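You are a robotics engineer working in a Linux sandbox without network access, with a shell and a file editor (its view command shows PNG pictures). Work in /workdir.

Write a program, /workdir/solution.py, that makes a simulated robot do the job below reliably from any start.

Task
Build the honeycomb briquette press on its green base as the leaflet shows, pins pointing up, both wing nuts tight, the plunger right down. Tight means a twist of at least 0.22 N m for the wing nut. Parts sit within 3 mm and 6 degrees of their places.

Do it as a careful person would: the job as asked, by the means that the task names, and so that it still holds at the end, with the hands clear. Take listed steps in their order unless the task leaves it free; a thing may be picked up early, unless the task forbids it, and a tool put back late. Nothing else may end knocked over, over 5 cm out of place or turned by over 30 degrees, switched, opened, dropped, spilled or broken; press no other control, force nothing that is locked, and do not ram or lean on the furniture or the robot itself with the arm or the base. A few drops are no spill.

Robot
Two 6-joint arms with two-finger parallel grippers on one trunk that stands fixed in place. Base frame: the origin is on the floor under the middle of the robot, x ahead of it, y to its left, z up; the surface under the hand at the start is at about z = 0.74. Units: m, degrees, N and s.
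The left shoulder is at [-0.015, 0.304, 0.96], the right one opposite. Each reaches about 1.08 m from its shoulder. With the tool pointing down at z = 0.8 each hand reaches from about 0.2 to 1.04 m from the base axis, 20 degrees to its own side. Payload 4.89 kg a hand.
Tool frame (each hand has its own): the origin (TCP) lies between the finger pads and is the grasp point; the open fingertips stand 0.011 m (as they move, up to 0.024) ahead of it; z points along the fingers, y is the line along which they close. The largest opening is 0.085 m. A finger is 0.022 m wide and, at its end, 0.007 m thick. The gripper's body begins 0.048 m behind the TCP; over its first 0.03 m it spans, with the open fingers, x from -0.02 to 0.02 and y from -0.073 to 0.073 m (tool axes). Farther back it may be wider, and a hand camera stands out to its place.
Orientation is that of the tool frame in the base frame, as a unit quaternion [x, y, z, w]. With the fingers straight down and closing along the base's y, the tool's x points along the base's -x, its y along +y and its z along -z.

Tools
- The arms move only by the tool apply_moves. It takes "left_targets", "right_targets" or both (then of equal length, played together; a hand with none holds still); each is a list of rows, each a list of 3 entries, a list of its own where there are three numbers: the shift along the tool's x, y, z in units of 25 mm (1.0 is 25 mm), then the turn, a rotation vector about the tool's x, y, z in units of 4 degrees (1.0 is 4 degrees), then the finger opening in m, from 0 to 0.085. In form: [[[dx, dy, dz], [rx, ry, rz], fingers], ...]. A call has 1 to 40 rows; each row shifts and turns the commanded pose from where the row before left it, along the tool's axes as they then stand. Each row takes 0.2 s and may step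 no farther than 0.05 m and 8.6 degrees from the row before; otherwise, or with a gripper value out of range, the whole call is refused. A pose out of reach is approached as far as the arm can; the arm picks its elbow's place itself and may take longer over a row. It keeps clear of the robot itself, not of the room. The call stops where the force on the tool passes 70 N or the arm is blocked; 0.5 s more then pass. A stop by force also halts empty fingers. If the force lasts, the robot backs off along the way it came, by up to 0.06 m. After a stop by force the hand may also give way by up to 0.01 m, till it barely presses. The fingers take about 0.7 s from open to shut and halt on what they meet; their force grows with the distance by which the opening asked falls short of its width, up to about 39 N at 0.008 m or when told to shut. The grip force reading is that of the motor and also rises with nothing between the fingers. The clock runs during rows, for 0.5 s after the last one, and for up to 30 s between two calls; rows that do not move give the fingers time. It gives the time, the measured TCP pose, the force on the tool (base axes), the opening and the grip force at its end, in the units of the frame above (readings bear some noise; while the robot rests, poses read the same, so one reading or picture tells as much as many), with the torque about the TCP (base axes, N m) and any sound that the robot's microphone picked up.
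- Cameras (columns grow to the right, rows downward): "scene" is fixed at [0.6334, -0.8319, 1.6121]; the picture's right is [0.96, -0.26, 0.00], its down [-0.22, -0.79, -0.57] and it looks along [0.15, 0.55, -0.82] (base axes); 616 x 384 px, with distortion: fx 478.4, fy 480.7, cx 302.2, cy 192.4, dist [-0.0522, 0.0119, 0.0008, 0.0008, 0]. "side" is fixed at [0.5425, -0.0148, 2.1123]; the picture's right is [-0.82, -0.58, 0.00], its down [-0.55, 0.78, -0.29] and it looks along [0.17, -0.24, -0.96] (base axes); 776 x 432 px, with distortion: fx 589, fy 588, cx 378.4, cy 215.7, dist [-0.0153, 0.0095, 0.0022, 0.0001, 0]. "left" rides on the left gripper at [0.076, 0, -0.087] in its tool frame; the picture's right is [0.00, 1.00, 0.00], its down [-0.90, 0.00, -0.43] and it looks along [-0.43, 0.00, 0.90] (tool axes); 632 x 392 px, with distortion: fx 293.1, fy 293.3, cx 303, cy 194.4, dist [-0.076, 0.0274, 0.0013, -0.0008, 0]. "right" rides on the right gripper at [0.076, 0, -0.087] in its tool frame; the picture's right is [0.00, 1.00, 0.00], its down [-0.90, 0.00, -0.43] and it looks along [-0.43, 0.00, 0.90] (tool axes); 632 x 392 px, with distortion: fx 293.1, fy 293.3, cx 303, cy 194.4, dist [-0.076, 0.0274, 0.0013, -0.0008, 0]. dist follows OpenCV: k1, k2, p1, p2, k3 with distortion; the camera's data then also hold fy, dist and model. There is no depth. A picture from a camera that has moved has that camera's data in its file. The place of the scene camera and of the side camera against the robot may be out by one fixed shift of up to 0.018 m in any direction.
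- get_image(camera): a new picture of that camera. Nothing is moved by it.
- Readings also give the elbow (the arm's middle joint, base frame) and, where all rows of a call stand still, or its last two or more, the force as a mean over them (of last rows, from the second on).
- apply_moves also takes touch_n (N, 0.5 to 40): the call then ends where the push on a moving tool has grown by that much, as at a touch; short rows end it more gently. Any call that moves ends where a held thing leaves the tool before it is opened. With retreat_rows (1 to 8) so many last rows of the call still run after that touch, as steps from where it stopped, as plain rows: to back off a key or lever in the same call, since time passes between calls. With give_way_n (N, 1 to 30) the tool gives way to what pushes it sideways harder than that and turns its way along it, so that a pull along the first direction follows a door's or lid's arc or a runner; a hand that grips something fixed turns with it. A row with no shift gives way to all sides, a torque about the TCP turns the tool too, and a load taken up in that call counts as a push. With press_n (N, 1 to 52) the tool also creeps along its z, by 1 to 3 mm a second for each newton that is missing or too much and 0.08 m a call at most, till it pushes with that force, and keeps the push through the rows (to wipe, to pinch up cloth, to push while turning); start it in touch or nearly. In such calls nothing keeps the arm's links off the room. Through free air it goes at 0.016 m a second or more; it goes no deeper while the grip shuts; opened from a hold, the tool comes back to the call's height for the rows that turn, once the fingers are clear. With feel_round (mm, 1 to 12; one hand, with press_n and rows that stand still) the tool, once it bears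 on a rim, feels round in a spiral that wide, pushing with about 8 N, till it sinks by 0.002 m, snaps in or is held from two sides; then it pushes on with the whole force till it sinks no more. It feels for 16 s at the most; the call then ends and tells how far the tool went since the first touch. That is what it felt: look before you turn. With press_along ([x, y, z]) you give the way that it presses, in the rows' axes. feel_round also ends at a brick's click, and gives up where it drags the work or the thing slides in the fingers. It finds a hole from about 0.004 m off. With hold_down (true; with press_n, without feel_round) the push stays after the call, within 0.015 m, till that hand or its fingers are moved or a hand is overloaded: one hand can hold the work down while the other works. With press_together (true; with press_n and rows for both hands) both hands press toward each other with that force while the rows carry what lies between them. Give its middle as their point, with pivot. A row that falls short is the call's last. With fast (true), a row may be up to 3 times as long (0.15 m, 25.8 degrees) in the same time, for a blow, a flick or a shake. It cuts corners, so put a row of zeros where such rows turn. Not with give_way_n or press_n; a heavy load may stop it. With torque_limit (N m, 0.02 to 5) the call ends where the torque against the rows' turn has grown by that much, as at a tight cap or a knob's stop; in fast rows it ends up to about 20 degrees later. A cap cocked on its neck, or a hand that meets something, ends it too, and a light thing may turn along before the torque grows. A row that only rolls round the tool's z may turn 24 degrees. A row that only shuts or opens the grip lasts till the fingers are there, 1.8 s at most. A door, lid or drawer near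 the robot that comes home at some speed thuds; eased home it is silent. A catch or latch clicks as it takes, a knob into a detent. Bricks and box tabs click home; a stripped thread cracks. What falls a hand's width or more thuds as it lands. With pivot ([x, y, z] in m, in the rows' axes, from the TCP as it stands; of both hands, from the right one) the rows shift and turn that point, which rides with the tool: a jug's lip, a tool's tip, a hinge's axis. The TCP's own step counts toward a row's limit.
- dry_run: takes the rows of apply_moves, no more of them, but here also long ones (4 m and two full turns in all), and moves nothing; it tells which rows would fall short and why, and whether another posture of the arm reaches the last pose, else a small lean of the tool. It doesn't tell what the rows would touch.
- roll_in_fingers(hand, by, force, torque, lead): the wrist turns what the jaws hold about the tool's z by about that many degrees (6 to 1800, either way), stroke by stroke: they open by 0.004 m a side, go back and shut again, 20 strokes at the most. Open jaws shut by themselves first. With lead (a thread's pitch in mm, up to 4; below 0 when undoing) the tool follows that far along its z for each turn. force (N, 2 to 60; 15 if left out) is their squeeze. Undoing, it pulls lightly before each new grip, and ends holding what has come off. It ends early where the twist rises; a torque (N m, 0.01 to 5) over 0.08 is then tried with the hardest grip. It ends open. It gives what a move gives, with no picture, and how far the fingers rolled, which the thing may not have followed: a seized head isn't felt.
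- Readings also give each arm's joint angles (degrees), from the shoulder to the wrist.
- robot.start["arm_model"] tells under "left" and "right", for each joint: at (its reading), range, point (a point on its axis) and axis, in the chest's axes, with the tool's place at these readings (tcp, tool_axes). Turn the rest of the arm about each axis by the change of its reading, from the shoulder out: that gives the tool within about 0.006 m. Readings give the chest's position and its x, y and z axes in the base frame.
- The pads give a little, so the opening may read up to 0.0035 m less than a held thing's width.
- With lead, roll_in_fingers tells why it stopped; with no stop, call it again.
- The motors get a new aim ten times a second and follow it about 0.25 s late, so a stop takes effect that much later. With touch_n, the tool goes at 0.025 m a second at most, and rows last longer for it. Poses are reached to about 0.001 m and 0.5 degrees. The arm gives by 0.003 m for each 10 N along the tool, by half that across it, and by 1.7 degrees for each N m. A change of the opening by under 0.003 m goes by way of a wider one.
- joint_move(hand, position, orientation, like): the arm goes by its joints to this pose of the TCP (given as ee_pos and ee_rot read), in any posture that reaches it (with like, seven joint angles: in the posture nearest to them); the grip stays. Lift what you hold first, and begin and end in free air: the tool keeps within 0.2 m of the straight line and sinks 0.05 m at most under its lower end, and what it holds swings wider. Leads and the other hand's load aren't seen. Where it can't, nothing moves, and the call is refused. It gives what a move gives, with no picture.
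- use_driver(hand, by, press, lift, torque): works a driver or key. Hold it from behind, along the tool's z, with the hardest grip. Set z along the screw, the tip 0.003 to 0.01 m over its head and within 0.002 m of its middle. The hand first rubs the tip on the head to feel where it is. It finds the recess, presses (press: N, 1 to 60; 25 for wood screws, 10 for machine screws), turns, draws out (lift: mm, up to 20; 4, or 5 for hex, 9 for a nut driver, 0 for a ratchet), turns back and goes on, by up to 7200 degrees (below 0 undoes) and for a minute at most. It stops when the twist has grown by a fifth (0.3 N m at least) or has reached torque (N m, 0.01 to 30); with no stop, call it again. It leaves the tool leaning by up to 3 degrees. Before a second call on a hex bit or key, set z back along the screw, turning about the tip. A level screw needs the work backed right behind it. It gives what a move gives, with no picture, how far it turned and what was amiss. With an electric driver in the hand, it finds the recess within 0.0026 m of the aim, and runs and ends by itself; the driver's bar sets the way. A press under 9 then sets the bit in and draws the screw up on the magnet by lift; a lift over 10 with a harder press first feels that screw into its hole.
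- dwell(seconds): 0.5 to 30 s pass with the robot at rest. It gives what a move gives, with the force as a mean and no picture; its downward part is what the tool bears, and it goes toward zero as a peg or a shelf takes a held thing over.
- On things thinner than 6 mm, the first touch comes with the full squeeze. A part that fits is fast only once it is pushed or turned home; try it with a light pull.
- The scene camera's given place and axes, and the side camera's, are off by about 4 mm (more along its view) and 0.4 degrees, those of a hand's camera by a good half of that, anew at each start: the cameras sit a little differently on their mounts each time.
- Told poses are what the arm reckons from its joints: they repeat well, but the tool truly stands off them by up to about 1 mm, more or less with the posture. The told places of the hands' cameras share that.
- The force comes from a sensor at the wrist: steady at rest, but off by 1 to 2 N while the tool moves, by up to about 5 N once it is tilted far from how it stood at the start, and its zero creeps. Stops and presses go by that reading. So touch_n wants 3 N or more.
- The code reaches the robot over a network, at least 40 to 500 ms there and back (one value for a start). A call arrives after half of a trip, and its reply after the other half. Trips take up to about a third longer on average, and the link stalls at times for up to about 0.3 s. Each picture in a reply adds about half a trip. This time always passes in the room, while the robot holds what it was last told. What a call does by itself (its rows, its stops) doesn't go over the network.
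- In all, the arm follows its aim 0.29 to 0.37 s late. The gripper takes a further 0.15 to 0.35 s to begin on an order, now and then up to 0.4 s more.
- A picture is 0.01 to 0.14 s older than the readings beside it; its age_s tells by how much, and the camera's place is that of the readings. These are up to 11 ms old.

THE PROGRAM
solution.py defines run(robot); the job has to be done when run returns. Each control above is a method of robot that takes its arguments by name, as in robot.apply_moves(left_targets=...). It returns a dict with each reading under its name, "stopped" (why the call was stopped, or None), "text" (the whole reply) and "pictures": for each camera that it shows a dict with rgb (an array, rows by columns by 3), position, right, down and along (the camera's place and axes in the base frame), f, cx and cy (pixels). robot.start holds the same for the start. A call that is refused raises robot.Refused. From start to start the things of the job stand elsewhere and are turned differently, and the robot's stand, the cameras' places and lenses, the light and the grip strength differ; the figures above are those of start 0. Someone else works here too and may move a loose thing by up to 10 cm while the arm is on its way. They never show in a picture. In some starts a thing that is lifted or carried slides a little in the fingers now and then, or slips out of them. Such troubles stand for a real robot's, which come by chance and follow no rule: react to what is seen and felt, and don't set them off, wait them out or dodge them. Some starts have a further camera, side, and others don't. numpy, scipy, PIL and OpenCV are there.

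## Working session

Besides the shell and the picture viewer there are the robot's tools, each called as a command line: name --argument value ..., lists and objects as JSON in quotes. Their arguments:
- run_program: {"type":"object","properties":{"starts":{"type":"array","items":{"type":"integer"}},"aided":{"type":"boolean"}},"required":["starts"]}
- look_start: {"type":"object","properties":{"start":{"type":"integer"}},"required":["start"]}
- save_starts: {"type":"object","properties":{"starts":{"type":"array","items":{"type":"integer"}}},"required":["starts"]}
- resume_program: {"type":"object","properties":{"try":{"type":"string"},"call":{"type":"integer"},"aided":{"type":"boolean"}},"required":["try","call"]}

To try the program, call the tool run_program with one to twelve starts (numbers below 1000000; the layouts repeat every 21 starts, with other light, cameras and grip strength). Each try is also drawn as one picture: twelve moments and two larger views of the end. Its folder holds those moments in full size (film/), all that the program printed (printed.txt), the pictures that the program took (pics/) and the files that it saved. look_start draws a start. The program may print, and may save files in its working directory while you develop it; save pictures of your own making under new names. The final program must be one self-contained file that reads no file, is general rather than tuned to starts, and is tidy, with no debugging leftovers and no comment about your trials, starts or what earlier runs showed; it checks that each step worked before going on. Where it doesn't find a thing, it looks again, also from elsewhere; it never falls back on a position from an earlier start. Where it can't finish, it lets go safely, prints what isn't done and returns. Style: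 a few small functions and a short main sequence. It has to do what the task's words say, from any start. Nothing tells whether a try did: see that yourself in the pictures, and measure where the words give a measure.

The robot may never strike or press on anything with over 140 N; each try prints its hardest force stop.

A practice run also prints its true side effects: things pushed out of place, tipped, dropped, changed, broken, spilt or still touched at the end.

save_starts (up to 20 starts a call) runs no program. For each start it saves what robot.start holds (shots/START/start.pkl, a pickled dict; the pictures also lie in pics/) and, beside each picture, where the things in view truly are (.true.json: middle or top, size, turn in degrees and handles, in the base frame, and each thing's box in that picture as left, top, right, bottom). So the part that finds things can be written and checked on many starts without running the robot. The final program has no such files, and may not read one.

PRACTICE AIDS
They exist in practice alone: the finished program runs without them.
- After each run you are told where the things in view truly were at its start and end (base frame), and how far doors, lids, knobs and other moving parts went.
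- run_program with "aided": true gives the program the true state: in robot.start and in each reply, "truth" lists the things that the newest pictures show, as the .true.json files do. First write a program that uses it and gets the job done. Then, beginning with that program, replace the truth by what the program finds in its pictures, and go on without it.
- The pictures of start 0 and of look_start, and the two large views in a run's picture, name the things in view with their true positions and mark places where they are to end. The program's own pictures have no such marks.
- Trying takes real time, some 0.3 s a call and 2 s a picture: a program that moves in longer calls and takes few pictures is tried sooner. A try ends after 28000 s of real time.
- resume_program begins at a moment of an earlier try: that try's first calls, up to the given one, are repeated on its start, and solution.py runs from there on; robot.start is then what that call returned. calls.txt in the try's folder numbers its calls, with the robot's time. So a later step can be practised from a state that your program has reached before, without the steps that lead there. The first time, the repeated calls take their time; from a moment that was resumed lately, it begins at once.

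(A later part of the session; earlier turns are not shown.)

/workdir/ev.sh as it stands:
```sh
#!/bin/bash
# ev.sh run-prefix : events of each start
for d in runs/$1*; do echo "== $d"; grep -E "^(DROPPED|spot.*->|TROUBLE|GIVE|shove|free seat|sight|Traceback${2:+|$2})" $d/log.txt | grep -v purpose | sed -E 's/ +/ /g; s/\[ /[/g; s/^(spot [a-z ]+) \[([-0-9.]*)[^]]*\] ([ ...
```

```bash
cd /workdir; ./ev.sh 024_start28 "pluck|take wing" ; ./ev.sh 024_start29 "pluck|take wing|relook wing"
```

```text
== runs/024_start28
free seat 0.006 [0.897 -0.431 0.743 0. 0. 104]
take wing nut [0.869 -0.419 0.740 0. 0. 58] margin 0.001 lean 0 way [0. -0.007 0.015 0. 0. -90. ]
TROUBLE lifting plate it slipped out of the fingers
spot lifting plate 0.86 0.8 tilt 0 -> [0.879 -0.165 0.754 0. 0. -39]
TROUBLE lifting plate it slipped out of the fingers
spot lifting plate 0.81 0.78 tilt 0 -> [0.878 -0.170 0.754 0. 0. -34]
take wing nut [0.897 -0.431 0.743 0. 0. -75] margin 0.008 lean 0 way [0. 0. 0.016 0. 0. 0. ]
DROPPED wing nut 0.75 [0.875 -0.312 0.805 0.084 -0.025 47]
spot wing nut 0.36 0.5 tilt 94 -> [0.893 -0.335 0.771 -22 -104 81]
pluck wing nut -0.001 0.040
shove wing nut -0.002 [0.880 -0.384 0.787 26 178 0. ] [0.898 -0.325 0.787 26 178 0. ]
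spot wing nut 0.28 0.48 tilt 92 -> [0.898 -0.325 0.772 -25 -99 76]
spot wing nut 0.38 0.55 tilt 89 -> [0.898 -0.325 0.773 -23 -96 79 ]
shove wing nut -0.002 [0.851 -0.311 0.789 161 80 0. ] [0.900 -0.349 0.789 161 80 0. ]
spot wing nut 0.24 0.42 tilt 95 -> [0.899 -0.325 0.773 -23 -101 73]
spot wing nut 0.28 0.49 tilt 88 -> [0.898 -0.325 0.772 90 -22 -59]
pluck wing nut -0.000 0.038
free seat 0.006 [0.925 -0.272 0.75 -87 5.415 -5.633]
take wing nut [0.898 -0.325 0.772 -45 -94 97] margin -0.000 lean 0 way [-0.007 0.003 0.009 34 103 -107]
spot wing nut 0.4 0.53 tilt 91 -> [0.928 -0.264 0.749 47 -112 -120]
pluck wing nut 0.013 0.034
free seat 0.006 [0.937 -0.259 0.75 -62 -79 79]
take wing nut [0.928 -0.264 0.749 -88 -22 22] margin 0.013 lean 0 way [-0.007 0.004 0.011 89 -12 12]
spot wing nut 0.41 0.62 tilt 88 -> [0.933 -0.256 0.749 -30 -91 73]
free seat -0.120 [0.926 -0.262 0.743 0. 0. 44]
take wing nut [0.933 -0.256 0.749 78 -46 -48 ] margin 0.004 lean 28 way [-0. -0.001 0.010 -46 -46 -80]
TROUBLE wing nut it slipped out of the fingers
spot wing nut 0.6 0.57 tilt 2 -> [0.947 -0.268 0.740 0. 0. -39]
take wing nut [0.947 -0.268 0.740 0. 0. -39] margin 0.006 lean 0 way [0. 0. 0.016 0. 0. 0. ]
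take wing nut [0.838 -0.529 0.740 -0. -0. -127] margin 0.015 lean 0 way [0. 0. 0.016 0. 0. 0. ]
DROPPED wing nut 0.82 [0.750 -0.436 0.805 -0.143 -0.115 38]
spot wing nut 0.48 0.44 tilt 1 -> [0.768 -0.455 0.762 0. 0. 4.800]
take wing nut [0.768 -0.455 0.762 -0. -0. -175] margin -0.000 lean 0 way [0. 0. 0.016 0. 0. 0. ]
DROPPED wing nut 0.94 [0.749 -0.436 0.805 0.033 0.238 38]
spot wing nut 0.41 0.44 tilt 89 -> [0.747 -0.471 0.747 -36 -90 74]
spot wing nut 0.35 0.53 tilt 90 -> [0.748 -0.470 0.748 -36 -92 74]
pluck wing nut 0.011 0.040
free seat 0.006 [0.738 -0.485 0.749 -63 -77 77]
take wing nut [0.748 -0.470 0.748 -54 -88 88] margin 0.011 lean 0 way [0.000 0.004 0.018 59 -82 82]
spot wing nut 0.55 0.48 tilt 1 -> [0.736 -0.480 0.740 0. 0. 75]
take wing nut [0.736 -0.480 0.740 -0. -0. -104] margin 0.001 lean 0 way [0. 0. 0.016 0. 0. 0. ]
== runs/024_start29
take wing nut [0.801 -0.512 0.739 -0. -0. -105] margin 0.006 lean 0 way [0. 0. 0.016 0. 0. 0. ]
relook wing nut [0.018] [0.0 -1.3 0.0 | 0.0 0.0 -1.9]
TROUBLE wing nut it is no longer there
spot wing nut 0.66 0.6 tilt 1 -> [0.879 -0.479 0.739 0. 0. 77]
take wing nut [0.879 -0.479 0.739 -0. -0. -102] margin 0.005 lean 0 way [0. 0. 0.016 0. 0. 0. ]
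relook wing nut [0.580] [0.8 0.6 0.0 | 0.0 0.0 0.1]
DROPPED wing nut 0.94 [0.840 -0.348 0.805 -0.089 -0.155 45]
spot wing nut 0.39 0.58 tilt 135 -> [0.855 -0.362 0.779 -50 146 -61]
pluck wing nut 0.003 0.038
free seat 0.006 [0.897 -0.342 0.759 -114 78 -32]
take wing nut [0.855 -0.362 0.779 -48 146 -61] margin 0.003 lean 0 way [-0.001 -0.002 0.019 65 -135 56]
spot wing nut 0.54 0.54 tilt 88 -> [0.916 -0.353 0.739 0. 0. -70]
take wing nut [0.916 -0.353 0.739 0. 0. -70] margin 0.006 lean 0 way [0. 0. 0.016 0. 0. 0. ]
relook wing nut [0.149] [1.4 -4.0 0.0 | 0.0 0.0 -4.4]
TROUBLE wing nut it is no longer there
spot wing nut 0.48 0.49 tilt 88 -> [0.907 -0.36 0.747 -74 50 -33]
shove wing nut 0.002 [0.901 -0.386 0.763 39 175 0. ] [0.928 -0.330 0.763 39 175 0. ]
spot wing nut 0.5 0.49 tilt 88 -> [0.931 -0.307 0.739 0. 0. -56 ]
take wing nut [0.931 -0.307 0.739 0. 0. -56 ] margin 0.013 lean 0 way [0. 0. 0.016 0. 0. 0. ]
relook wing nut [0.093] [2.1 -2.3 0.0 | 0.0 0.0 0.6]
TROUBLE wing nut it is no longer there
spot wing nut 0.44 0.44 tilt 87 -> [0.929 -0.317 0.748 -81 30 -8.183]
spot wing nut 0.42 0.47 tilt 89 -> [0.929 -0.317 0.748 -84 30 -7.575]
spot wing nut 0.43 0.47 tilt 89 -> [0.929 -0.317 0.748 -83 31 -7.376]
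shove wing nut 0.003 [0.959 -0.277 0.765 169 -60 0. ] [0.919 -0.325 0.765 169 -60 0. ]
spot wing nut 0.42 0.55 tilt 88 -> [0.894 -0.326 0.747 -60 69 -51]
free seat 0.006 [0.772 -0.289 0.748 46 -93 -96]
take wing nut [0.894 -0.326 0.747 63 73 76] margin -0.001 lean 2 way [-0. -0.007 0.010 -69 -69 -69 ]
TROUBLE wing nut the fingers did not close on it properly
spot wing nut 0.38 0.51 tilt 116 -> [0.897 -0.313 0.752 -91 81 -50]
shove wing nut 0.000 [0.945 -0.317 0.763 118 -135 -0. ] [0.883 -0.309 0.763 118 -135 -0. ]
spot wing nut 0.45 0.61 tilt 88 -> [0.852 -0.303 0.747 85 47 79]
pluck wing nut 0.010 0.038
free seat 0.006 [0.879 -0.326 0.748 -69 63 -66]
take wing nut [0.852 -0.303 0.747 -62 74 -77 ] margin 0.010 lean 0 way [0.001 0.004 0.013 33 -104 109]
spot wing nut 0.31 0.36 tilt 109 -> [0.892 -0.323 0.752 -63 106 -75]
spot wing nut 0.33 0.45 tilt 110 -> [0.892 -0.323 0.751 -65 107 -77]
spot wing nut 0.34 0.45 tilt 111 -> [0.892 -0.323 0.752 -64 109 -76]
pluck wing nut 0.013 0.034
free seat 0.006 [0.895 -0.336 0.752 -74 97 -67]
take wing nut [0.892 -0.323 0.752 -62 109 -75] margin 0.013 lean 0 way [0.007 0.003 0.012 17 -140 96]
spot wing nut 0.3 0.47 tilt 89 -> [0.902 -0.334 0.747 88 34 61]
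spot wing nut 0.33 0.48 tilt 90 -> [0.901 -0.334 0.747 -33 93 -72]
shove wing nut 0.002 [0.919 -0.303 0.764 20 178 0. ] [0.906 -0.363 0.764 20 178 0. ]
spot wing nut 0.38 0.29 tilt 100 -> [0.892 -0.360 0.761 0. 0. 0.730]
spot wing nut 0.34 0.44 tilt 93 -> [0.894 -0.351 0.749 -17 105 -87]
spot wing nut 0.35 0.45 tilt 92 -> [0.895 -0.351 0.748 -16 105 -87]
shove wing nut 0.001 [0.898 -0.402 0.764 7.719 179 0. ] [0.903 -0.341 0.764 7.719 179 0. ]
spot wing nut 0.32 0.39 tilt 90 -> [0.897 -0.346 0.747 -25 104 -96]
spot wing nut 0.33 0.47 tilt 92 -> [0.896 -0.346 0.747 -14 104 -85]
spot wing nut 0.34 0.46 tilt 92 -> [0.896 -0.346 0.748 95 13 49]
pluck wing nut 0.006 0.027
free seat 0.006 [0.909 -0.349 0.749 -90 -20 19]
take wing nut [0.896 -0.346 0.747 -38 106 -102] margin 0.006 lean 0 way [0. 0.004 0.011 5.148 127 -122]
spot wing nut 0.23 0.35 tilt 90 -> [0.911 -0.349 0.747 -91 -11 37]
spot wing nut 0.26 0.41 tilt 90 -> [0.910 -0.349 0.749 13 -107 -98]
spot wing nut 0.26 0.42 tilt 90 -> [0.910 -0.35 0.748 11 -107 -98]
spot wing nut 0.27 0.4 tilt 92 -> [0.912 -0.349 0.749 -91 -18 31]
shove wing nut 0.000 [0.915 -0.372 0.765 47 -173 -0. ] [0.884 -0.319 0.765 47 -173 -0. ]
spot wing nut 0.44 0.49 tilt 50 -> [0.882 -0.302 0.747 4.506 -50 -42]
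free seat 0.006 [0.650 -0.396 0.741 0. 0. 45]
take wing nut [0.882 -0.302 0.747 33 -46 -100] margin 0.001 lean 5 way [0. 0.000 0.010 -35 35 84]
TROUBLE wing nut the fingers did not close on it properly
spot wing nut 0.44 0.45 tilt 47 -> [0.888 -0.297 0.746 -10 -48 -58]
spot wing nut 0.34 0.45 tilt 81 -> [0.890 -0.298 0.749 -79 -15 -7.563]
spot wing nut 0.34 0.45 tilt 84 -> [0.890 -0.299 0.749 -82 -15 -12]
free seat 0.006 [0.922 -0.335 0.748 17 -111 -123]
take wing nut [0.890 -0.299 0.749 2.949 -119 -132] margin -0.002 lean 6 way [-0. -0.007 0.010 -69 -69 -69 ]
TROUBLE wing nut the fingers did not close on it properly
GIVE UP the wing nut cannot be picked up
```

```bash
cd /workdir && ./ev.sh 024_start30 "pluck|take wing" | cut -c1-120
```

```text
== runs/024_start30
free seat 0.006 [0.869 -0.459 0.741 0. 0. 134 ]
take wing nut [0.845 -0.442 0.739 -0. -0. -103] margin 0.003 lean 0 way [0.021 0. 0.016 0. 0. 0. ]
take wing nut [0.943 -0.395 0.739 0. 0. -76] margin 0.012 lean 0 way [0. 0. 0.016 0. 0. 0. ]
DROPPED wing nut 0.89 [0.876 -0.311 0.804 0.057 -0.250 47]
spot wing nut 0.39 0.54 tilt 91 -> [0.887 -0.345 0.769 -27 98 -83]
pluck wing nut 0.000 0.040
free seat 0.006 [0.915 -0.290 0.748 -72 65 -65]
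take wing nut [0.887 -0.345 0.769 -46 97 -96] margin 0.000 lean 0 way [0.002 0.004 0.013 46 -97 96]
spot wing nut 0.52 0.58 tilt 87 -> [0.922 -0.296 0.747 -55 71 -52]
free seat 0.006 [0.947 -0.408 0.748 82 -30 -32]
take wing nut [0.922 -0.296 0.747 64 70 74] margin 0.000 lean 3 way [-0. -0.007 0.010 -69 -69 -69 ]
TROUBLE wing nut the fingers did not close on it properly
spot wing nut 0.5 0.48 tilt 3 -> [0.905 -0.301 0.739 0. 0. -35]
free seat 0.006 [0.926 -0.289 0.741 0. 0. 164 ]
take wing nut [0.905 -0.301 0.739 0. 0. 144] margin 0.001 lean 0 way [0. -0.007 0.015 0. 0. -90. ]
take wing nut [0.926 -0.289 0.741 0. 0. -15 ] margin 0.008 lean 0 way [0. 0. 0.016 0. 0. 0. ]
TROUBLE wing nut it slipped out of the fingers
spot wing nut 0.41 0.56 tilt 88 -> [0.864 -0.254 0.747 81 57 84]
pluck wing nut 0.006 0.037
free seat 0.006 [0.824 -0.235 0.748 -73 -56 59]
take wing nut [0.864 -0.254 0.747 -67 67 -70 ] margin 0.006 lean 0 way [0.001 0.004 0.013 29 -107 112]
spot wing nut 0.53 0.54 tilt 89 -> [0.811 -0.239 0.747 -90 -17 46]
free seat 0.006 [0.808 -0.253 0.748 48 -92 -94 ]
take wing nut [0.811 -0.239 0.747 38 -102 -104] margin 0.005 lean 1 way [-0. -0.007 0.010 -69 -69 -69 ]
free seat -0.120 [0.813 -0.261 0.741 0. 0. 44 ]
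take wing nut [0.808 -0.253 0.748 48 -92 -94 ] margin 0.006 lean 29 way [-0. -0.001 0.010 -46 -46 -80]
TROUBLE wing nut the fingers did not close on it properly
spot wing nut 0.6 0.59 tilt 1 -> [0.813 -0.255 0.739 0. 0. -28]
take wing nut [0.813 -0.255 0.739 0. 0. 151] margin 0.004 lean 0 way [0. 0. 0.016 0. 0. 0. ]
DROPPED wing nut 0.90 [0.875 -0.312 0.804 0.283 -0.022 47]
spot wing nut 0.3 0.4 tilt 92 -> [0.841 -0.299 0.769 -75 -79 95]
spot wing nut 0.44 0.58 tilt 89 -> [0.841 -0.300 0.769 -76 -73 98]
pluck wing nut 0.000 0.035
free seat 0.006 [0.790 -0.253 0.748 -80 43 -44]
take wing nut [0.841 -0.300 0.769 -58 -81 83] margin 0.000 lean 0 way [0.007 0.004 0.010 87 14 -15]
spot wing nut 0.39 0.56 tilt 90 -> [0.789 -0.247 0.748 -64 67 -42 ]
free seat 0.006 [0.809 -0.252 0.748 53 -90 -89]
take wing nut [0.789 -0.247 0.748 60 81 81] margin 0.004 lean 0 way [-0. -0.007 0.010 -69 -69 -69 ]
TROUBLE wing nut it slipped out of the fingers
spot wing nut 0.38 0.52 tilt 118 -> [0.783 -0.245 0.752 -118 6.775 -6.549]
shove wing nut -0.000 [0.790 -0.202 0.762 13 179 0. ] [0.780 -0.263 0.762 13 179 0. ]
spot wing nut 0.32 0.46 tilt 118 -> [0.783 -0.245 0.752 -118 7.342 -6.563 ]
spot wing nut 0.33 0.46 tilt 118 -> [0.783 -0.245 0.752 -117 7.529 -5.592]
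spot wing nut 0.33 0.46 tilt 117 -> [0.783 -0.245 0.751 -116 6.750 -6.068 ]
pluck wing nut 0.011 0.031
free seat 0.006 [0.805 -0.254 0.755 -112 -37 22]
take wing nut [0.783 -0.245 0.752 -117 8.371 -5.080] margin 0.011 lean 0 way [0.007 0.003 0.012 117 7.005 -4.250]
spot wing nut 0.35 0.43 tilt 118 -> [0.796 -0.254 0.752 -117 -9.559 7.017]
spot wing nut 0.36 0.44 tilt 116 -> [0.795 -0.254 0.752 -115 -12 4.977]
spot wing nut 0.35 0.46 tilt 117 -> [0.796 -0.254 0.752 -116 -9.199 7.537]
pluck wing nut 0.013 0.038
free seat 0.006 [0.800 -0.237 0.754 -6.201 -150 93]
take wing nut [0.796 -0.254 0.752 -116 -10 6.612] margin 0.013 lean 0 way [0.002 0.002 0.015 47 -129 79]
spot wing nut 0.33 0.5 tilt 118 -> [0.800 -0.237 0.753 -9.904 -151 91]
pluck wing nut 0.014 0.037
free seat 0.006 [0.801 -0.256 0.755 -117 -8.427 5.111]
take wing nut [0.800 -0.237 0.753 -8.636 -150 91] margin 0.014 lean 0 way [-0.003 0.000 0.018 112 39 -23]
spot wing nut 0.38 0.48 tilt 114 -> [0.807 -0.252 0.753 -113 10 -10]
free seat -0.000 [0.836 -0.251 0.753 65 -110 -72]
take wing nut [0.807 -0.252 0.753 16 144 93] margin 0.006 lean 24 way [-0. -0.007 0.010 -69 -69 -69 ]
free seat -0.120 [0.827 -0.247 0.741 0. 0. 44 ]
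take wing nut [0.836 -0.251 0.753 65 -110 -72] margin 0.002 lean 54 way [-0. -0.001 0.010 -46 -46 -80]
spot wing nut 0.64 0.6 tilt 2 -> [0.829 -0.247 0.739 0. 0. 44]
take wing nut [0.829 -0.247 0.739 0. 0. 44] margin 0.001 lean 0 way [0. 0. 0.016 0. 0. 0. ]
DROPPED wing nut 0.91 [0.875 -0.312 0.804 -0.118 -0.120 47]
spot wing nut 0.42 0.55 tilt 69 -> [0.860 -0.292 0.769 2.744 -79 -93]
free seat 0.004 [0.813 -0.232 0.741 0. 0. 74 ]
take wing nut [0.860 -0.292 0.769 28 -83 -120] margin 0.004 lean 24 way [0. 0.000 0.010 -35 -35 -84]
TROUBLE wing nut the fingers did not close on it properly
spot wing nut 0.33 0.51 tilt 116 -> [0.846 -0.297 0.774 68 -108 -63]
shove wing nut -0.002 [0.870 -0.281 0.785 137 -116 0. ] [0.809 -0.291 0.785 137 -116 0. ]
spot wing nut 0.27 0.45 tilt 116 -> [0.844 -0.297 0.774 69 -107 -63]
spot wing nut 0.34 0.57 tilt 116 -> [0.844 -0.297 0.774 68 -108 -62]
pluck wing nut 0.000 0.028
free seat 0.006 [0.805 -0.238 0.754 -42 -132 82]
take wing nut [0.844 -0.297 0.774 -99 -69 43] margin 0.000 lean 0 way [0.007 0.004 0.012 6.562 150 -93]
spot wing nut 0.29 0.49 tilt 118 -> [0.808 -0.243 0.752 -61 -120 72 ]
pluck wing nut 0.013 0.027
free seat 0.006 [0.792 -0.240 0.755 -58 122 -73]
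take wing nut [0.808 -0.243 0.752 -60 -120 72] margin 0.013 lean 0 way [-0.007 0.004 0.012 117 6.441 -3.879]
spot wing nut 0.28 0.45 tilt 115 -> [0.792 -0.247 0.752 100 69 50]
spot wing nut 0.36 0.4 tilt 107 -> [0.791 -0.25 0.749 -70 90 -60]
spot wing nut 0.24 0.41 tilt 129 -> [0.794 -0.248 0.756 -83 111 -52]
pluck wing nut 0.012 0.039
free seat 0.006 [0.808 -0.241 0.754 -65 -112 71]
take wing nut [0.792 -0.247 0.752 -77 100 -63 ] margin 0.013 lean 0 way [0.002 0.000 0.019 51 124 -79]
spot wing nut 0.35 0.56 tilt 118 -> [0.808 -0.248 0.752 -60 -122 75]
shove wing nut -0.001 [0.821 -0.225 0.762 171 -54 0. ] [0.786 -0.276 0.762 171 -54 0. ]
spot wing nut 0.29 0.5 tilt 118 -> [0.808 -0.248 0.751 -59 -122 74]
pluck wing nut 0.012 0.030
free seat 0.006 [0.790 -0.251 0.755 -102 65 -39]
take wing nut [0.808 -0.248 0.751 -57 -122 74] margin 0.012 lean 0 way [0.000 0.003 0.012 117 -5.337 3.223 ]
spot wing nut 0.3 0.42 tilt 115 -> [0.792 -0.247 0.751 -97 67 -34]
spot wing nut 0.29 0.41 tilt 102 -> [0.793 -0.249 0.747 -91 50 -34]
spot wing nut 0.31 0.43 tilt 103 -> [0.792 -0.249 0.749 -92 50 -37]
shove wing nut 0.001 [0.819 -0.205 0.763 175 -39 0. ] [0.793 -0.261 0.763 175 -39 0. ]
spot wing nut 0.44 0.51 tilt 113 -> [0.788 -0.287 0.752 -111 23 -10]
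pluck wing nut 0.013 0.036
free seat 0.006 [0.800 -0.236 0.753 -6.755 -147 97]
take wing nut [0.788 -0.287 0.752 -111 19 -13] margin 0.013 lean 0 way [0.001 0.002 0.014 30 -136 90]
spot wing nut 0.28 0.46 tilt 94 -> [0.806 -0.247 0.748 83 -41 -5.554]
spot wing nut 0.28 0.47 tilt 91 -> [0.805 -0.247 0.747 -57 -111 122]
spot wing nut 0.34 0.47 tilt 93 -> [0.805 -0.247 0.747 -57 -113 120]
shove wing nut 0.001 [0.782 -0.287 0.763 46 173 0. ] [0.813 -0.233 0.763 46 173 0. ]
spot wing nut 0.25 0.46 tilt 93 -> [0.806 -0.247 0.747 83 -41 -5.423]
spot wing nut 0.35 0.47 tilt 93 -> [0.805 -0.247 0.748 -57 -113 120]
spot wing nut 0.32 0.47 tilt 93 -> [0.805 -0.247 0.747 -57 -113 120]
pluck wing nut 0.014 0.024
free seat 0.006 [0.791 -0.239 0.749 -42 103 -99]
take wing nut [0.805 -0.247 0.748 -30 -112 107] margin 0.014 lean 0 way [-0.007 0.004 0.010 92 11 -11 ]
spot wing nut 0.29 0.51 tilt 94 -> [0.786 -0.256 0.748 87 59 77]
free seat 0.006 [0.81 -0.250 0.749 62 -86 -80]
take wing nut [0.786 -0.256 0.748 74 69 64] margin -0.001 lean 4 way [-0. -0.007 0.010 -69 -69 -69 ]
GIVE UP the wing nut could not be set in place
```

```bash
cd /workdir && ./ev.sh 024_start31 "pluck|take wing" | cut -c1-120 | grep -v "^spot" | head -90; grep -n "passed\|70 N\|blocked\|thud" runs/024_start31/log.txt | cut -c1-260
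```

```text
== runs/024_start31
free seat 0.006 [0.897 -0.431 0.742 0. 0. 134]
take wing nut [0.901 -0.427 0.74 0. 0. 52] margin 0.015 lean 0 way [0.021 0. 0.016 0. 0. 0. ]
TROUBLE wing nut it is no longer there
take wing nut [0.879 -0.487 0.74 0. 0. 27] margin 0.015 lean 0 way [0. 0. 0.016 0. 0. 0. ]
DROPPED wing nut 0.90 [0.874 -0.313 0.805 0.017 0.021 47]
free seat 0.006 [0.691 -0.368 0.754 39 -132 -84]
take wing nut [0.912 -0.375 0.752 113 18 11] margin -0.001 lean 25 way [-0. -0.007 0.010 -69 -69 -69 ]
TROUBLE wing nut it slipped out of the fingers
free seat 0.006 [0.908 -0.484 0.749 78 -54 -53]
take wing nut [0.890 -0.432 0.748 67 73 72] margin 0.006 lean 1 way [-0. -0.007 0.010 -69 -69 -69 ]
TROUBLE wing nut the fingers did not close on it properly
free seat 0.006 [0.908 -0.484 0.749 78 -55 -54]
take wing nut [0.890 -0.424 0.75 68 73 71 ] margin 0.002 lean 2 way [-0. -0.007 0.010 -69 -69 -69 ]
TROUBLE wing nut the fingers did not close on it properly
pluck wing nut 0.014 0.040
free seat 0.006 [0.906 -0.438 0.749 -85 -38 37]
take wing nut [0.891 -0.428 0.749 -71 67 -66] margin 0.014 lean 0 way [-0.003 0.004 0.013 83 -44 43]
pluck wing nut 0.014 0.037
free seat 0.006 [0.911 -0.434 0.749 -0.407 128 -125]
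take wing nut [0.907 -0.438 0.748 -86 -36 35] margin 0.014 lean 0 way [0.003 0.004 0.004 76 59 -57]
pluck wing nut 0.014 0.026
free seat 0.006 [0.907 -0.436 0.755 -32 138 -86 ]
take wing nut [0.912 -0.444 0.752 -23 -143 89] margin 0.014 lean 0 way [-0.007 0.004 0.012 14 -147 91]
shove wing nut -0.000 [0.879 -0.475 0.763 75 163 0. ] [0.926 -0.435 0.763 75 163 0. ]
pluck wing nut 0.012 0.039
free seat 0.006 [0.930 -0.419 0.755 -96 79 -47]
take wing nut [0.935 -0.411 0.753 -62 119 -70] margin 0.012 lean 0 way [0.000 0.006 0.006 86 -93 55]
pluck wing nut 0.014 0.040
free seat 0.006 [0.934 -0.425 0.753 -108 34 -23]
take wing nut [0.930 -0.419 0.754 -91 76 -51 ] margin 0.014 lean 0 way [-0.007 0.004 0.009 104 -48 32]
free seat 0.006 [0.794 -0.267 0.750 55 -101 -85]
take wing nut [0.942 -0.419 0.751 14 -131 -110] margin 0.004 lean 10 way [-0. -0.007 0.010 -69 69 69 ]
free seat -0.120 [0.799 -0.275 0.742 0. 0. 44]
take wing nut [0.794 -0.267 0.750 55 -101 -85] margin 0.011 lean 40 way [-0. -0.001 0.010 -46 -46 -80]
TROUBLE wing nut it slipped out of the fingers
take wing nut [0.805 -0.276 0.74 0. 0. 143] margin -0.001 lean 0 way [0. 0. 0.016 0. 0. 0. ]
take wing nut [0.956 -0.469 0.74 0. 0. 51 ] margin 0.007 lean 0 way [0. 0. 0.016 0. 0. 0. ]
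DROPPED wing nut 0.80 [0.750 -0.436 0.804 -0.117 -0.130 38]
pluck wing nut 0.013 0.041
free seat 0.006 [0.818 -0.498 0.755 -73 109 -65]
take wing nut [0.818 -0.485 0.753 -29 142 -84 ] margin 0.013 lean 0 way [-0.000 0.000 0.019 94 -82 48]
pluck wing nut 0.013 0.032
free seat 0.006 [0.818 -0.505 0.755 -101 67 -40]
take wing nut [0.817 -0.498 0.752 -73 108 -65] margin 0.013 lean 0 way [0.006 0.002 0.015 116 -22 13 ]
free seat 0.006 [0.661 -0.426 0.754 27 -139 -89]
take wing nut [0.819 -0.497 0.752 82 93 59] margin -0.001 lean 25 way [-0. -0.007 0.010 -69 -69 -69 ]
free seat -0.120 [0.657 -0.416 0.742 0. 0. 44]
take wing nut [0.661 -0.426 0.754 27 -139 -89] margin 0.007 lean 55 way [-0. -0.001 0.010 -46 -46 -80]
TROUBLE wing nut it does not go in
free seat 0.002 [0.661 -0.38 0.757 121 -23 -12 ]
take wing nut [0.660 -0.426 0.754 29 -146 -79] margin -0.001 lean 33 way [-0. -0.007 0.010 -69 -69 -69 ]
free seat -0.120 [0.657 -0.388 0.742 0. 0. 44]
take wing nut [0.661 -0.38 0.757 121 -23 -12 ] margin 0.002 lean 63 way [-0. -0.001 0.010 -46 -46 -80]
TROUBLE wing nut it does not go in
free seat -0.120 [0.671 -0.374 0.742 0. 0. 44]
take wing nut [0.662 -0.378 0.753 114 -23 -14] margin -0.000 lean 56 way [-0. -0.001 0.010 -46 -46 -80]
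take wing nut [0.672 -0.376 0.74 -0. -0. -136 ] margin 0.015 lean 0 way [0. 0. 0.016 0. 0. 0. ]
DROPPED wing nut 0.77 [0.744 -0.432 0.805 -0.306 -0.109 23]
free seat 0.006 [0.714 -0.332 0.742 -0. -0. -165]
take wing nut [0.728 -0.351 0.74 -0. -0. -127] margin 0.008 lean 0 way [0. -0.007 0.015 0. 0. -90. ]
take wing nut [0.714 -0.332 0.742 0. 0. 14] margin 0.014 lean 0 way [0. 0. 0.016 0. 0. 0. ]
382:  #281 apply 38  t779.9 [0.8701, -0.399, 0.8377] F [3.0, -4.8, -0.8] T [0.02, 0.0, 0.05] w 0.0 17.7 q6 -1.6 stops so far: 1, the hardest at 75 N stopped in row 14 (right hand): the force on the tool passed its limit at 75 N (the readings are from after the
849:  #676 apply 3 {'press_n': 8, 'feel_round': 3, 'press_along': [np.float64(0.8563623528376562), np.float64(0.0028337562969584784), np.float64(0.5163675923870549)]} t2171.2 [0.7865, -0.2637, 0.7723] F [0.2, -1.6, 9.4] T [0.46, 0.57, -0.11] w 0.0349 20.9 q6 4
```

View /workdir/runs/024_start31/film.png

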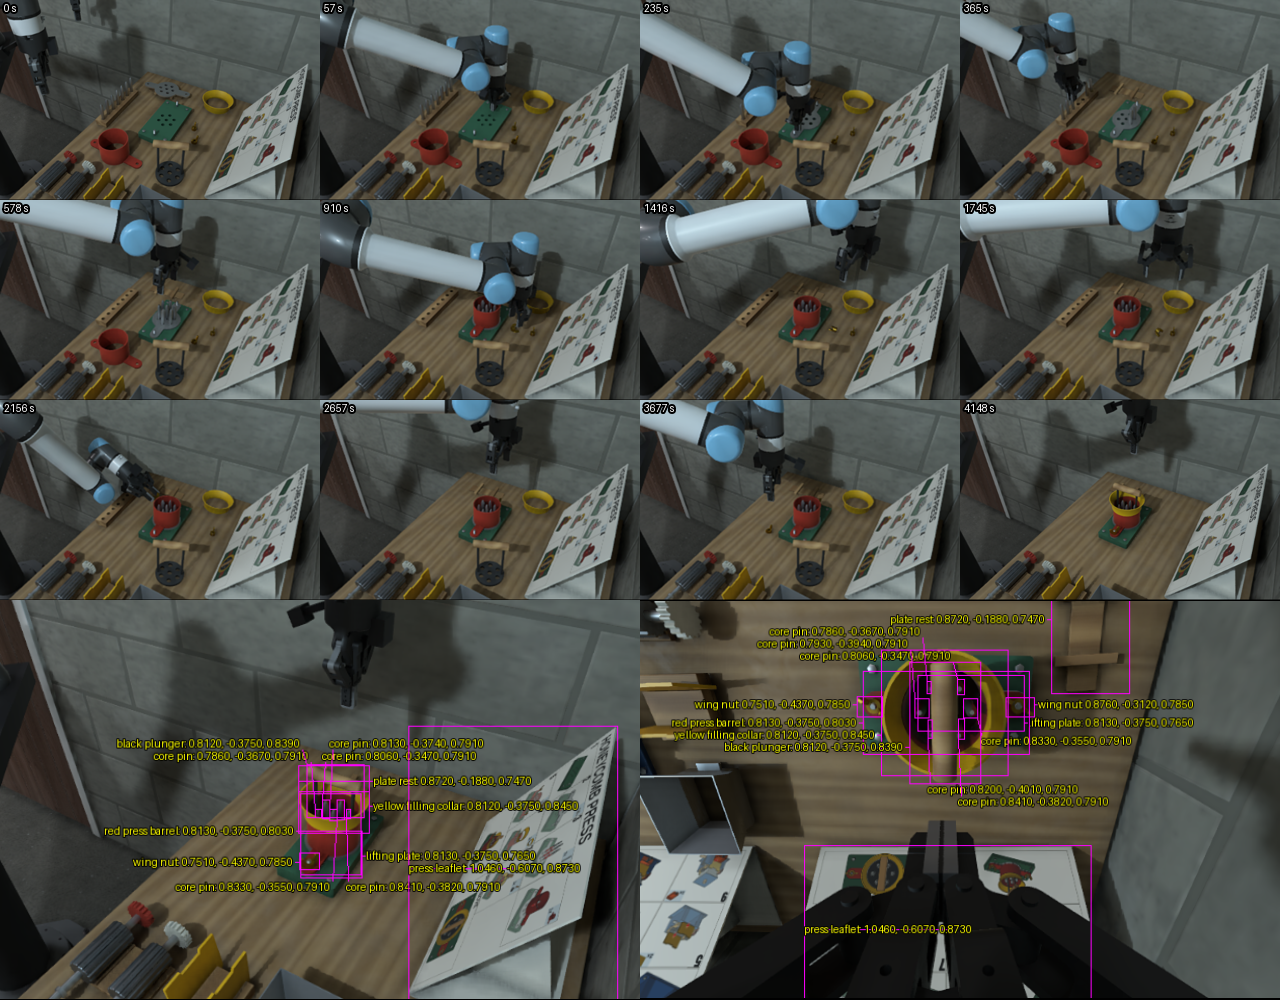

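```bash
cd /workdir && sed -n 366,392p runs/024_start31/log.txt | cut -c1-420; sed -n 835,852p runs/024_start31/log.txt | cut -c1-200
```

```text
  #270 apply 9  t722.9 [0.785, -0.347, 1.0123] F [0.4, 0.1, 0.1] T [-0.02, 0.04, 0.0] w 0.0853 0.0 q6 -139.9 
  #271 picture
  #272 apply 17  t727.9 [0.8413, -0.3465, 1.0123] F [-0.8, -0.4, 0.3] T [0.06, -0.12, 0.0] w 0.0853 0.1 q6 -49.5 
  #273 picture
spot wing nut [0.44 0.27 0.26 0.26] 0.49 [  0.9125  -0.3753   0.7525 -31.2349 142.8647 -93.09  ] tilt 115 -> [  0.9125  -0.3753   0.7525 -31.2349 142.8647 -93.09  ]
free seat 0.006 [   0.6914   -0.3687    0.7544   39.7507 -132.3996  -84.7714]
take wing nut [  0.9125  -0.3753   0.7525 113.5863  18.5024  11.8465] margin -0.0011 lean 25 way [ -0.      -0.007    0.0105 -69.282  -69.282  -69.282 ]
  #274 apply 27  t764.9 [0.9215, -0.4027, 0.8026] F [-0.9, -1.2, 0.7] T [0.13, -0.14, -0.08] w 0.0504 0.1 q6 55.5 
  #275 apply 2  t766.4 [0.9203, -0.4024, 0.7976] F [-1.6, -1.3, 0.8] T [0.14, -0.22, -0.12] w 0.0504 0.2 q6 55.5 
  #276 apply 2  t767.8 [0.9217, -0.4018, 0.7936] F [-0.6, -1.8, 0.6] T [0.2, -0.08, -0.07] w 0.0504 0.1 q6 55.6 
  #277 apply 2  t769.3 [0.9218, -0.4019, 0.7895] F [-1.0, -1.0, 1.2] T [0.07, -0.16, -0.07] w 0.0504 0.0 q6 55.6 
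  #278 apply 9 {'touch_n': 8} t772.1 [0.9191, -0.3917, 0.7639] F [1.3, -5.0, 2.4] T [0.14, -0.08, 0.04] w 0.0504 0.3 q6 56.1 
  #279 apply 2  t773.9 [0.9182, -0.3907, 0.7651] F [-0.6, -4.1, 5.0] T [0.23, -0.12, -0.09] w 0.036 21.2 q6 56.1 
easiest wing nut [   0.6914   -0.3687    0.7544   39.7507 -132.3996  -84.7714] margin 0.0150 roll 125
  #280 apply 5  t776.0 [0.9184, -0.3903, 0.7772] F [-1.3, -1.0, -0.6] T [0.15, -0.17, -0.11] w 0.036 20.9 q6 56.1 
route wing nut foot 0.813 26
  #281 apply 38  t779.9 [0.8701, -0.399, 0.8377] F [3.0, -4.8, -0.8] T [0.02, 0.0, 0.05] w 0.0 17.7 q6 -1.6 stops so far: 1, the hardest at 75 N stopped in row 14 (right hand): the force on the tool passed its limit at 75 N (the readings are from after the stop); the commanded pose is now the measured one
TROUBLE wing nut it slipped out of the fingers
LOST wing nut [ 0.854  -0.3972  0.8248 91.3159 79.3107 53.4433]
  #282 apply 2  t782.8 [0.871, -0.3995, 0.838] F [4.4, -2.3, 1.2] T [-0.02, -0.1, -0.01] w 0.0519 0.1 q6 -2.3 stops so far: 1, the hardest at 75 N
  #283 apply 7  t785.3 [0.8596, -0.3955, 0.877] F [0.3, -0.3, 0.7] T [0.05, -0.02, 0.0] w 0.05 0.1 q6 -1.6 stops so far: 1, the hardest at 75 N
  #284 apply 16  t789.5 [0.8416, -0.4033, 1.0122] F [-0.2, 0.2, -0.1] T [-0.03, -0.03, -0.01] w 0.0853 0.0 q6 36.3 stops so far: 1, the hardest at 75 N
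  #285 picture
  #286 apply 17  t794.7 [0.7845, -0.4035, 1.0121] F [-0.2, -0.4, 0.9] T [0.04, -0.03, -0.01] w 0.0853 0.0 q6 125.4 stops so far: 1, the hardest at 75 N
  #287 picture
  #288 apply 9  t798.0 [0.8123, -0.3751, 0.9251] F [-0.3, -0.6, 0.3] T [0.08, -0.05, 0.0] w 0.0853 0.2 q6 127.9 stops so far: 1, the hardest at 75 N
  #289 picture
take wing nut [   0.7941   -0.2674    0.7507   55.733  -101.7093  -85.3681] margin 0.0118 lean 40 way [ -0.      -0.0015   0.0105 -46.7238 -46.7238 -80.9279]
  #666 apply 40  t2134.2 [0.7572, -0.2442, 0.7991] F [-1.0, 1.7, 0.6] T [-0.23, -0.05, -0.17] w 0.05 0.0 q6 -143.1 stops so far: 1, the hardest at 75 N
  #667 apply 2  t2135.6 [0.7572, -0.2436, 0.7957] F [-1.6, 1.9, 0.7] T [-0.27, -0.11, -0.15] w 0.05 0.0 q6 -143.0 stops so far: 1, the hardest at 75 N
  #668 apply 2  t2137.0 [0.7573, -0.2438, 0.7915] F [-0.8, 2.1, 0.7] T [-0.27, -0.01, -0.22] w 0.05 0.1 q6 -143.0 stops so far: 1, the hardest at 75 N
  #669 apply 2  t2138.4 [0.7574, -0.2437, 0.7876] F [-1.8, 1.4, 1.6] T [-0.16, -0.06, -0.11] w 0.05 0.0 q6 -143.0 stops so far: 1, the hardest at 75 N
  #670 apply 9 {'touch_n': 8} t2141.3 [0.7735, -0.2542, 0.7646] F [-1.3, 2.1, 1.4] T [-0.26, -0.01, -0.19] w 0.05 0.0 q6 -144.2 stops so far: 1, the hardest at 75 N
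  #671 apply 2  t2143.8 [0.7734, -0.2541, 0.7649] F [-1.7, 1.7, 2.1] T [-0.23, -0.03, -0.16] w 0.0356 21.1 q6 -144.2 stops so far: 1, the hardest at 75 N
easiest wing nut [ 0.7991 -0.2757  0.7421  0.      0.     44.9193] margin -0.1200 roll -42
  #672 apply 5  t2146.0 [0.7732, -0.2541, 0.7795] F [-1.3, 1.0, 1.2] T [-0.14, -0.01, -0.11] w 0.0356 20.5 q6 -144.2 stops so far: 1, the hardest at 75 N
route wing nut foot 0.800 38
  #673 apply 40  t2155.7 [0.7855, -0.2629, 0.8074] F [-0.8, 2.8, 2.7] T [-0.03, 0.24, -0.29] w 0.0356 20.7 q6 42.1 stops so far: 1, the hardest at 75 N
  #674 apply 2  t2157.1 [0.7855, -0.2625, 0.7923] F [-0.8, 6.1, -5.2] T [-0.61, -0.07, -0.54] w 0.0356 20.7 q6 43.3 stops so far: 1, the hardest at 75 N
  #675 apply 4 {'touch_n': 6} t2158.1 [0.7856, -0.2625, 0.7941] F [-4.5, 1.1, 12.3] T [0.6, 1.17, 0.2] w 0.0351 20.9 q6 42.7 stops so far: 1, the hardest at 75 N stopped in row 1 (right hand): TOUCH
lowered [-0.2 0.9 29.9 | 1.0 0.0 0.1] [-4.5  1.1 12.3] [0.6  1.17 0.2 ]
  #676 apply 3 {'press_n': 8, 'feel_round': 3, 'press_along': [np.float64(0.8563623528376562), np.float64(0.0028337562969584784), np.float64(0.5163675923870549)]} t2171.2 [0.7865, -0.2637, 0.7723] F [
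felt [-0.4 -0.6 8.1 | 0.8 -0.1 0.1] [ 0.2 -1.6  9.4]
  #677 apply 2  t2172.6 [0.7863, -0.2638, 0.7758] F [0.7, -3.0, 15.6] T [0.93, 0.97, -0.04] w 0.0349 21.0 q6 42.3 stops so far: 1, the hardest at 75 N
  #678 apply 21 {'touch_n': 6} t2173.7 [0.786, -0.2634, 0.7757] F [0.3, -0.6, 9.4] T [0.46, 0.62, -0.16] w 0.0349 21.1 q6 41.8 stops so far: 1, the hardest at 75 N stopped in row 1 (right hand): TOUCH
```

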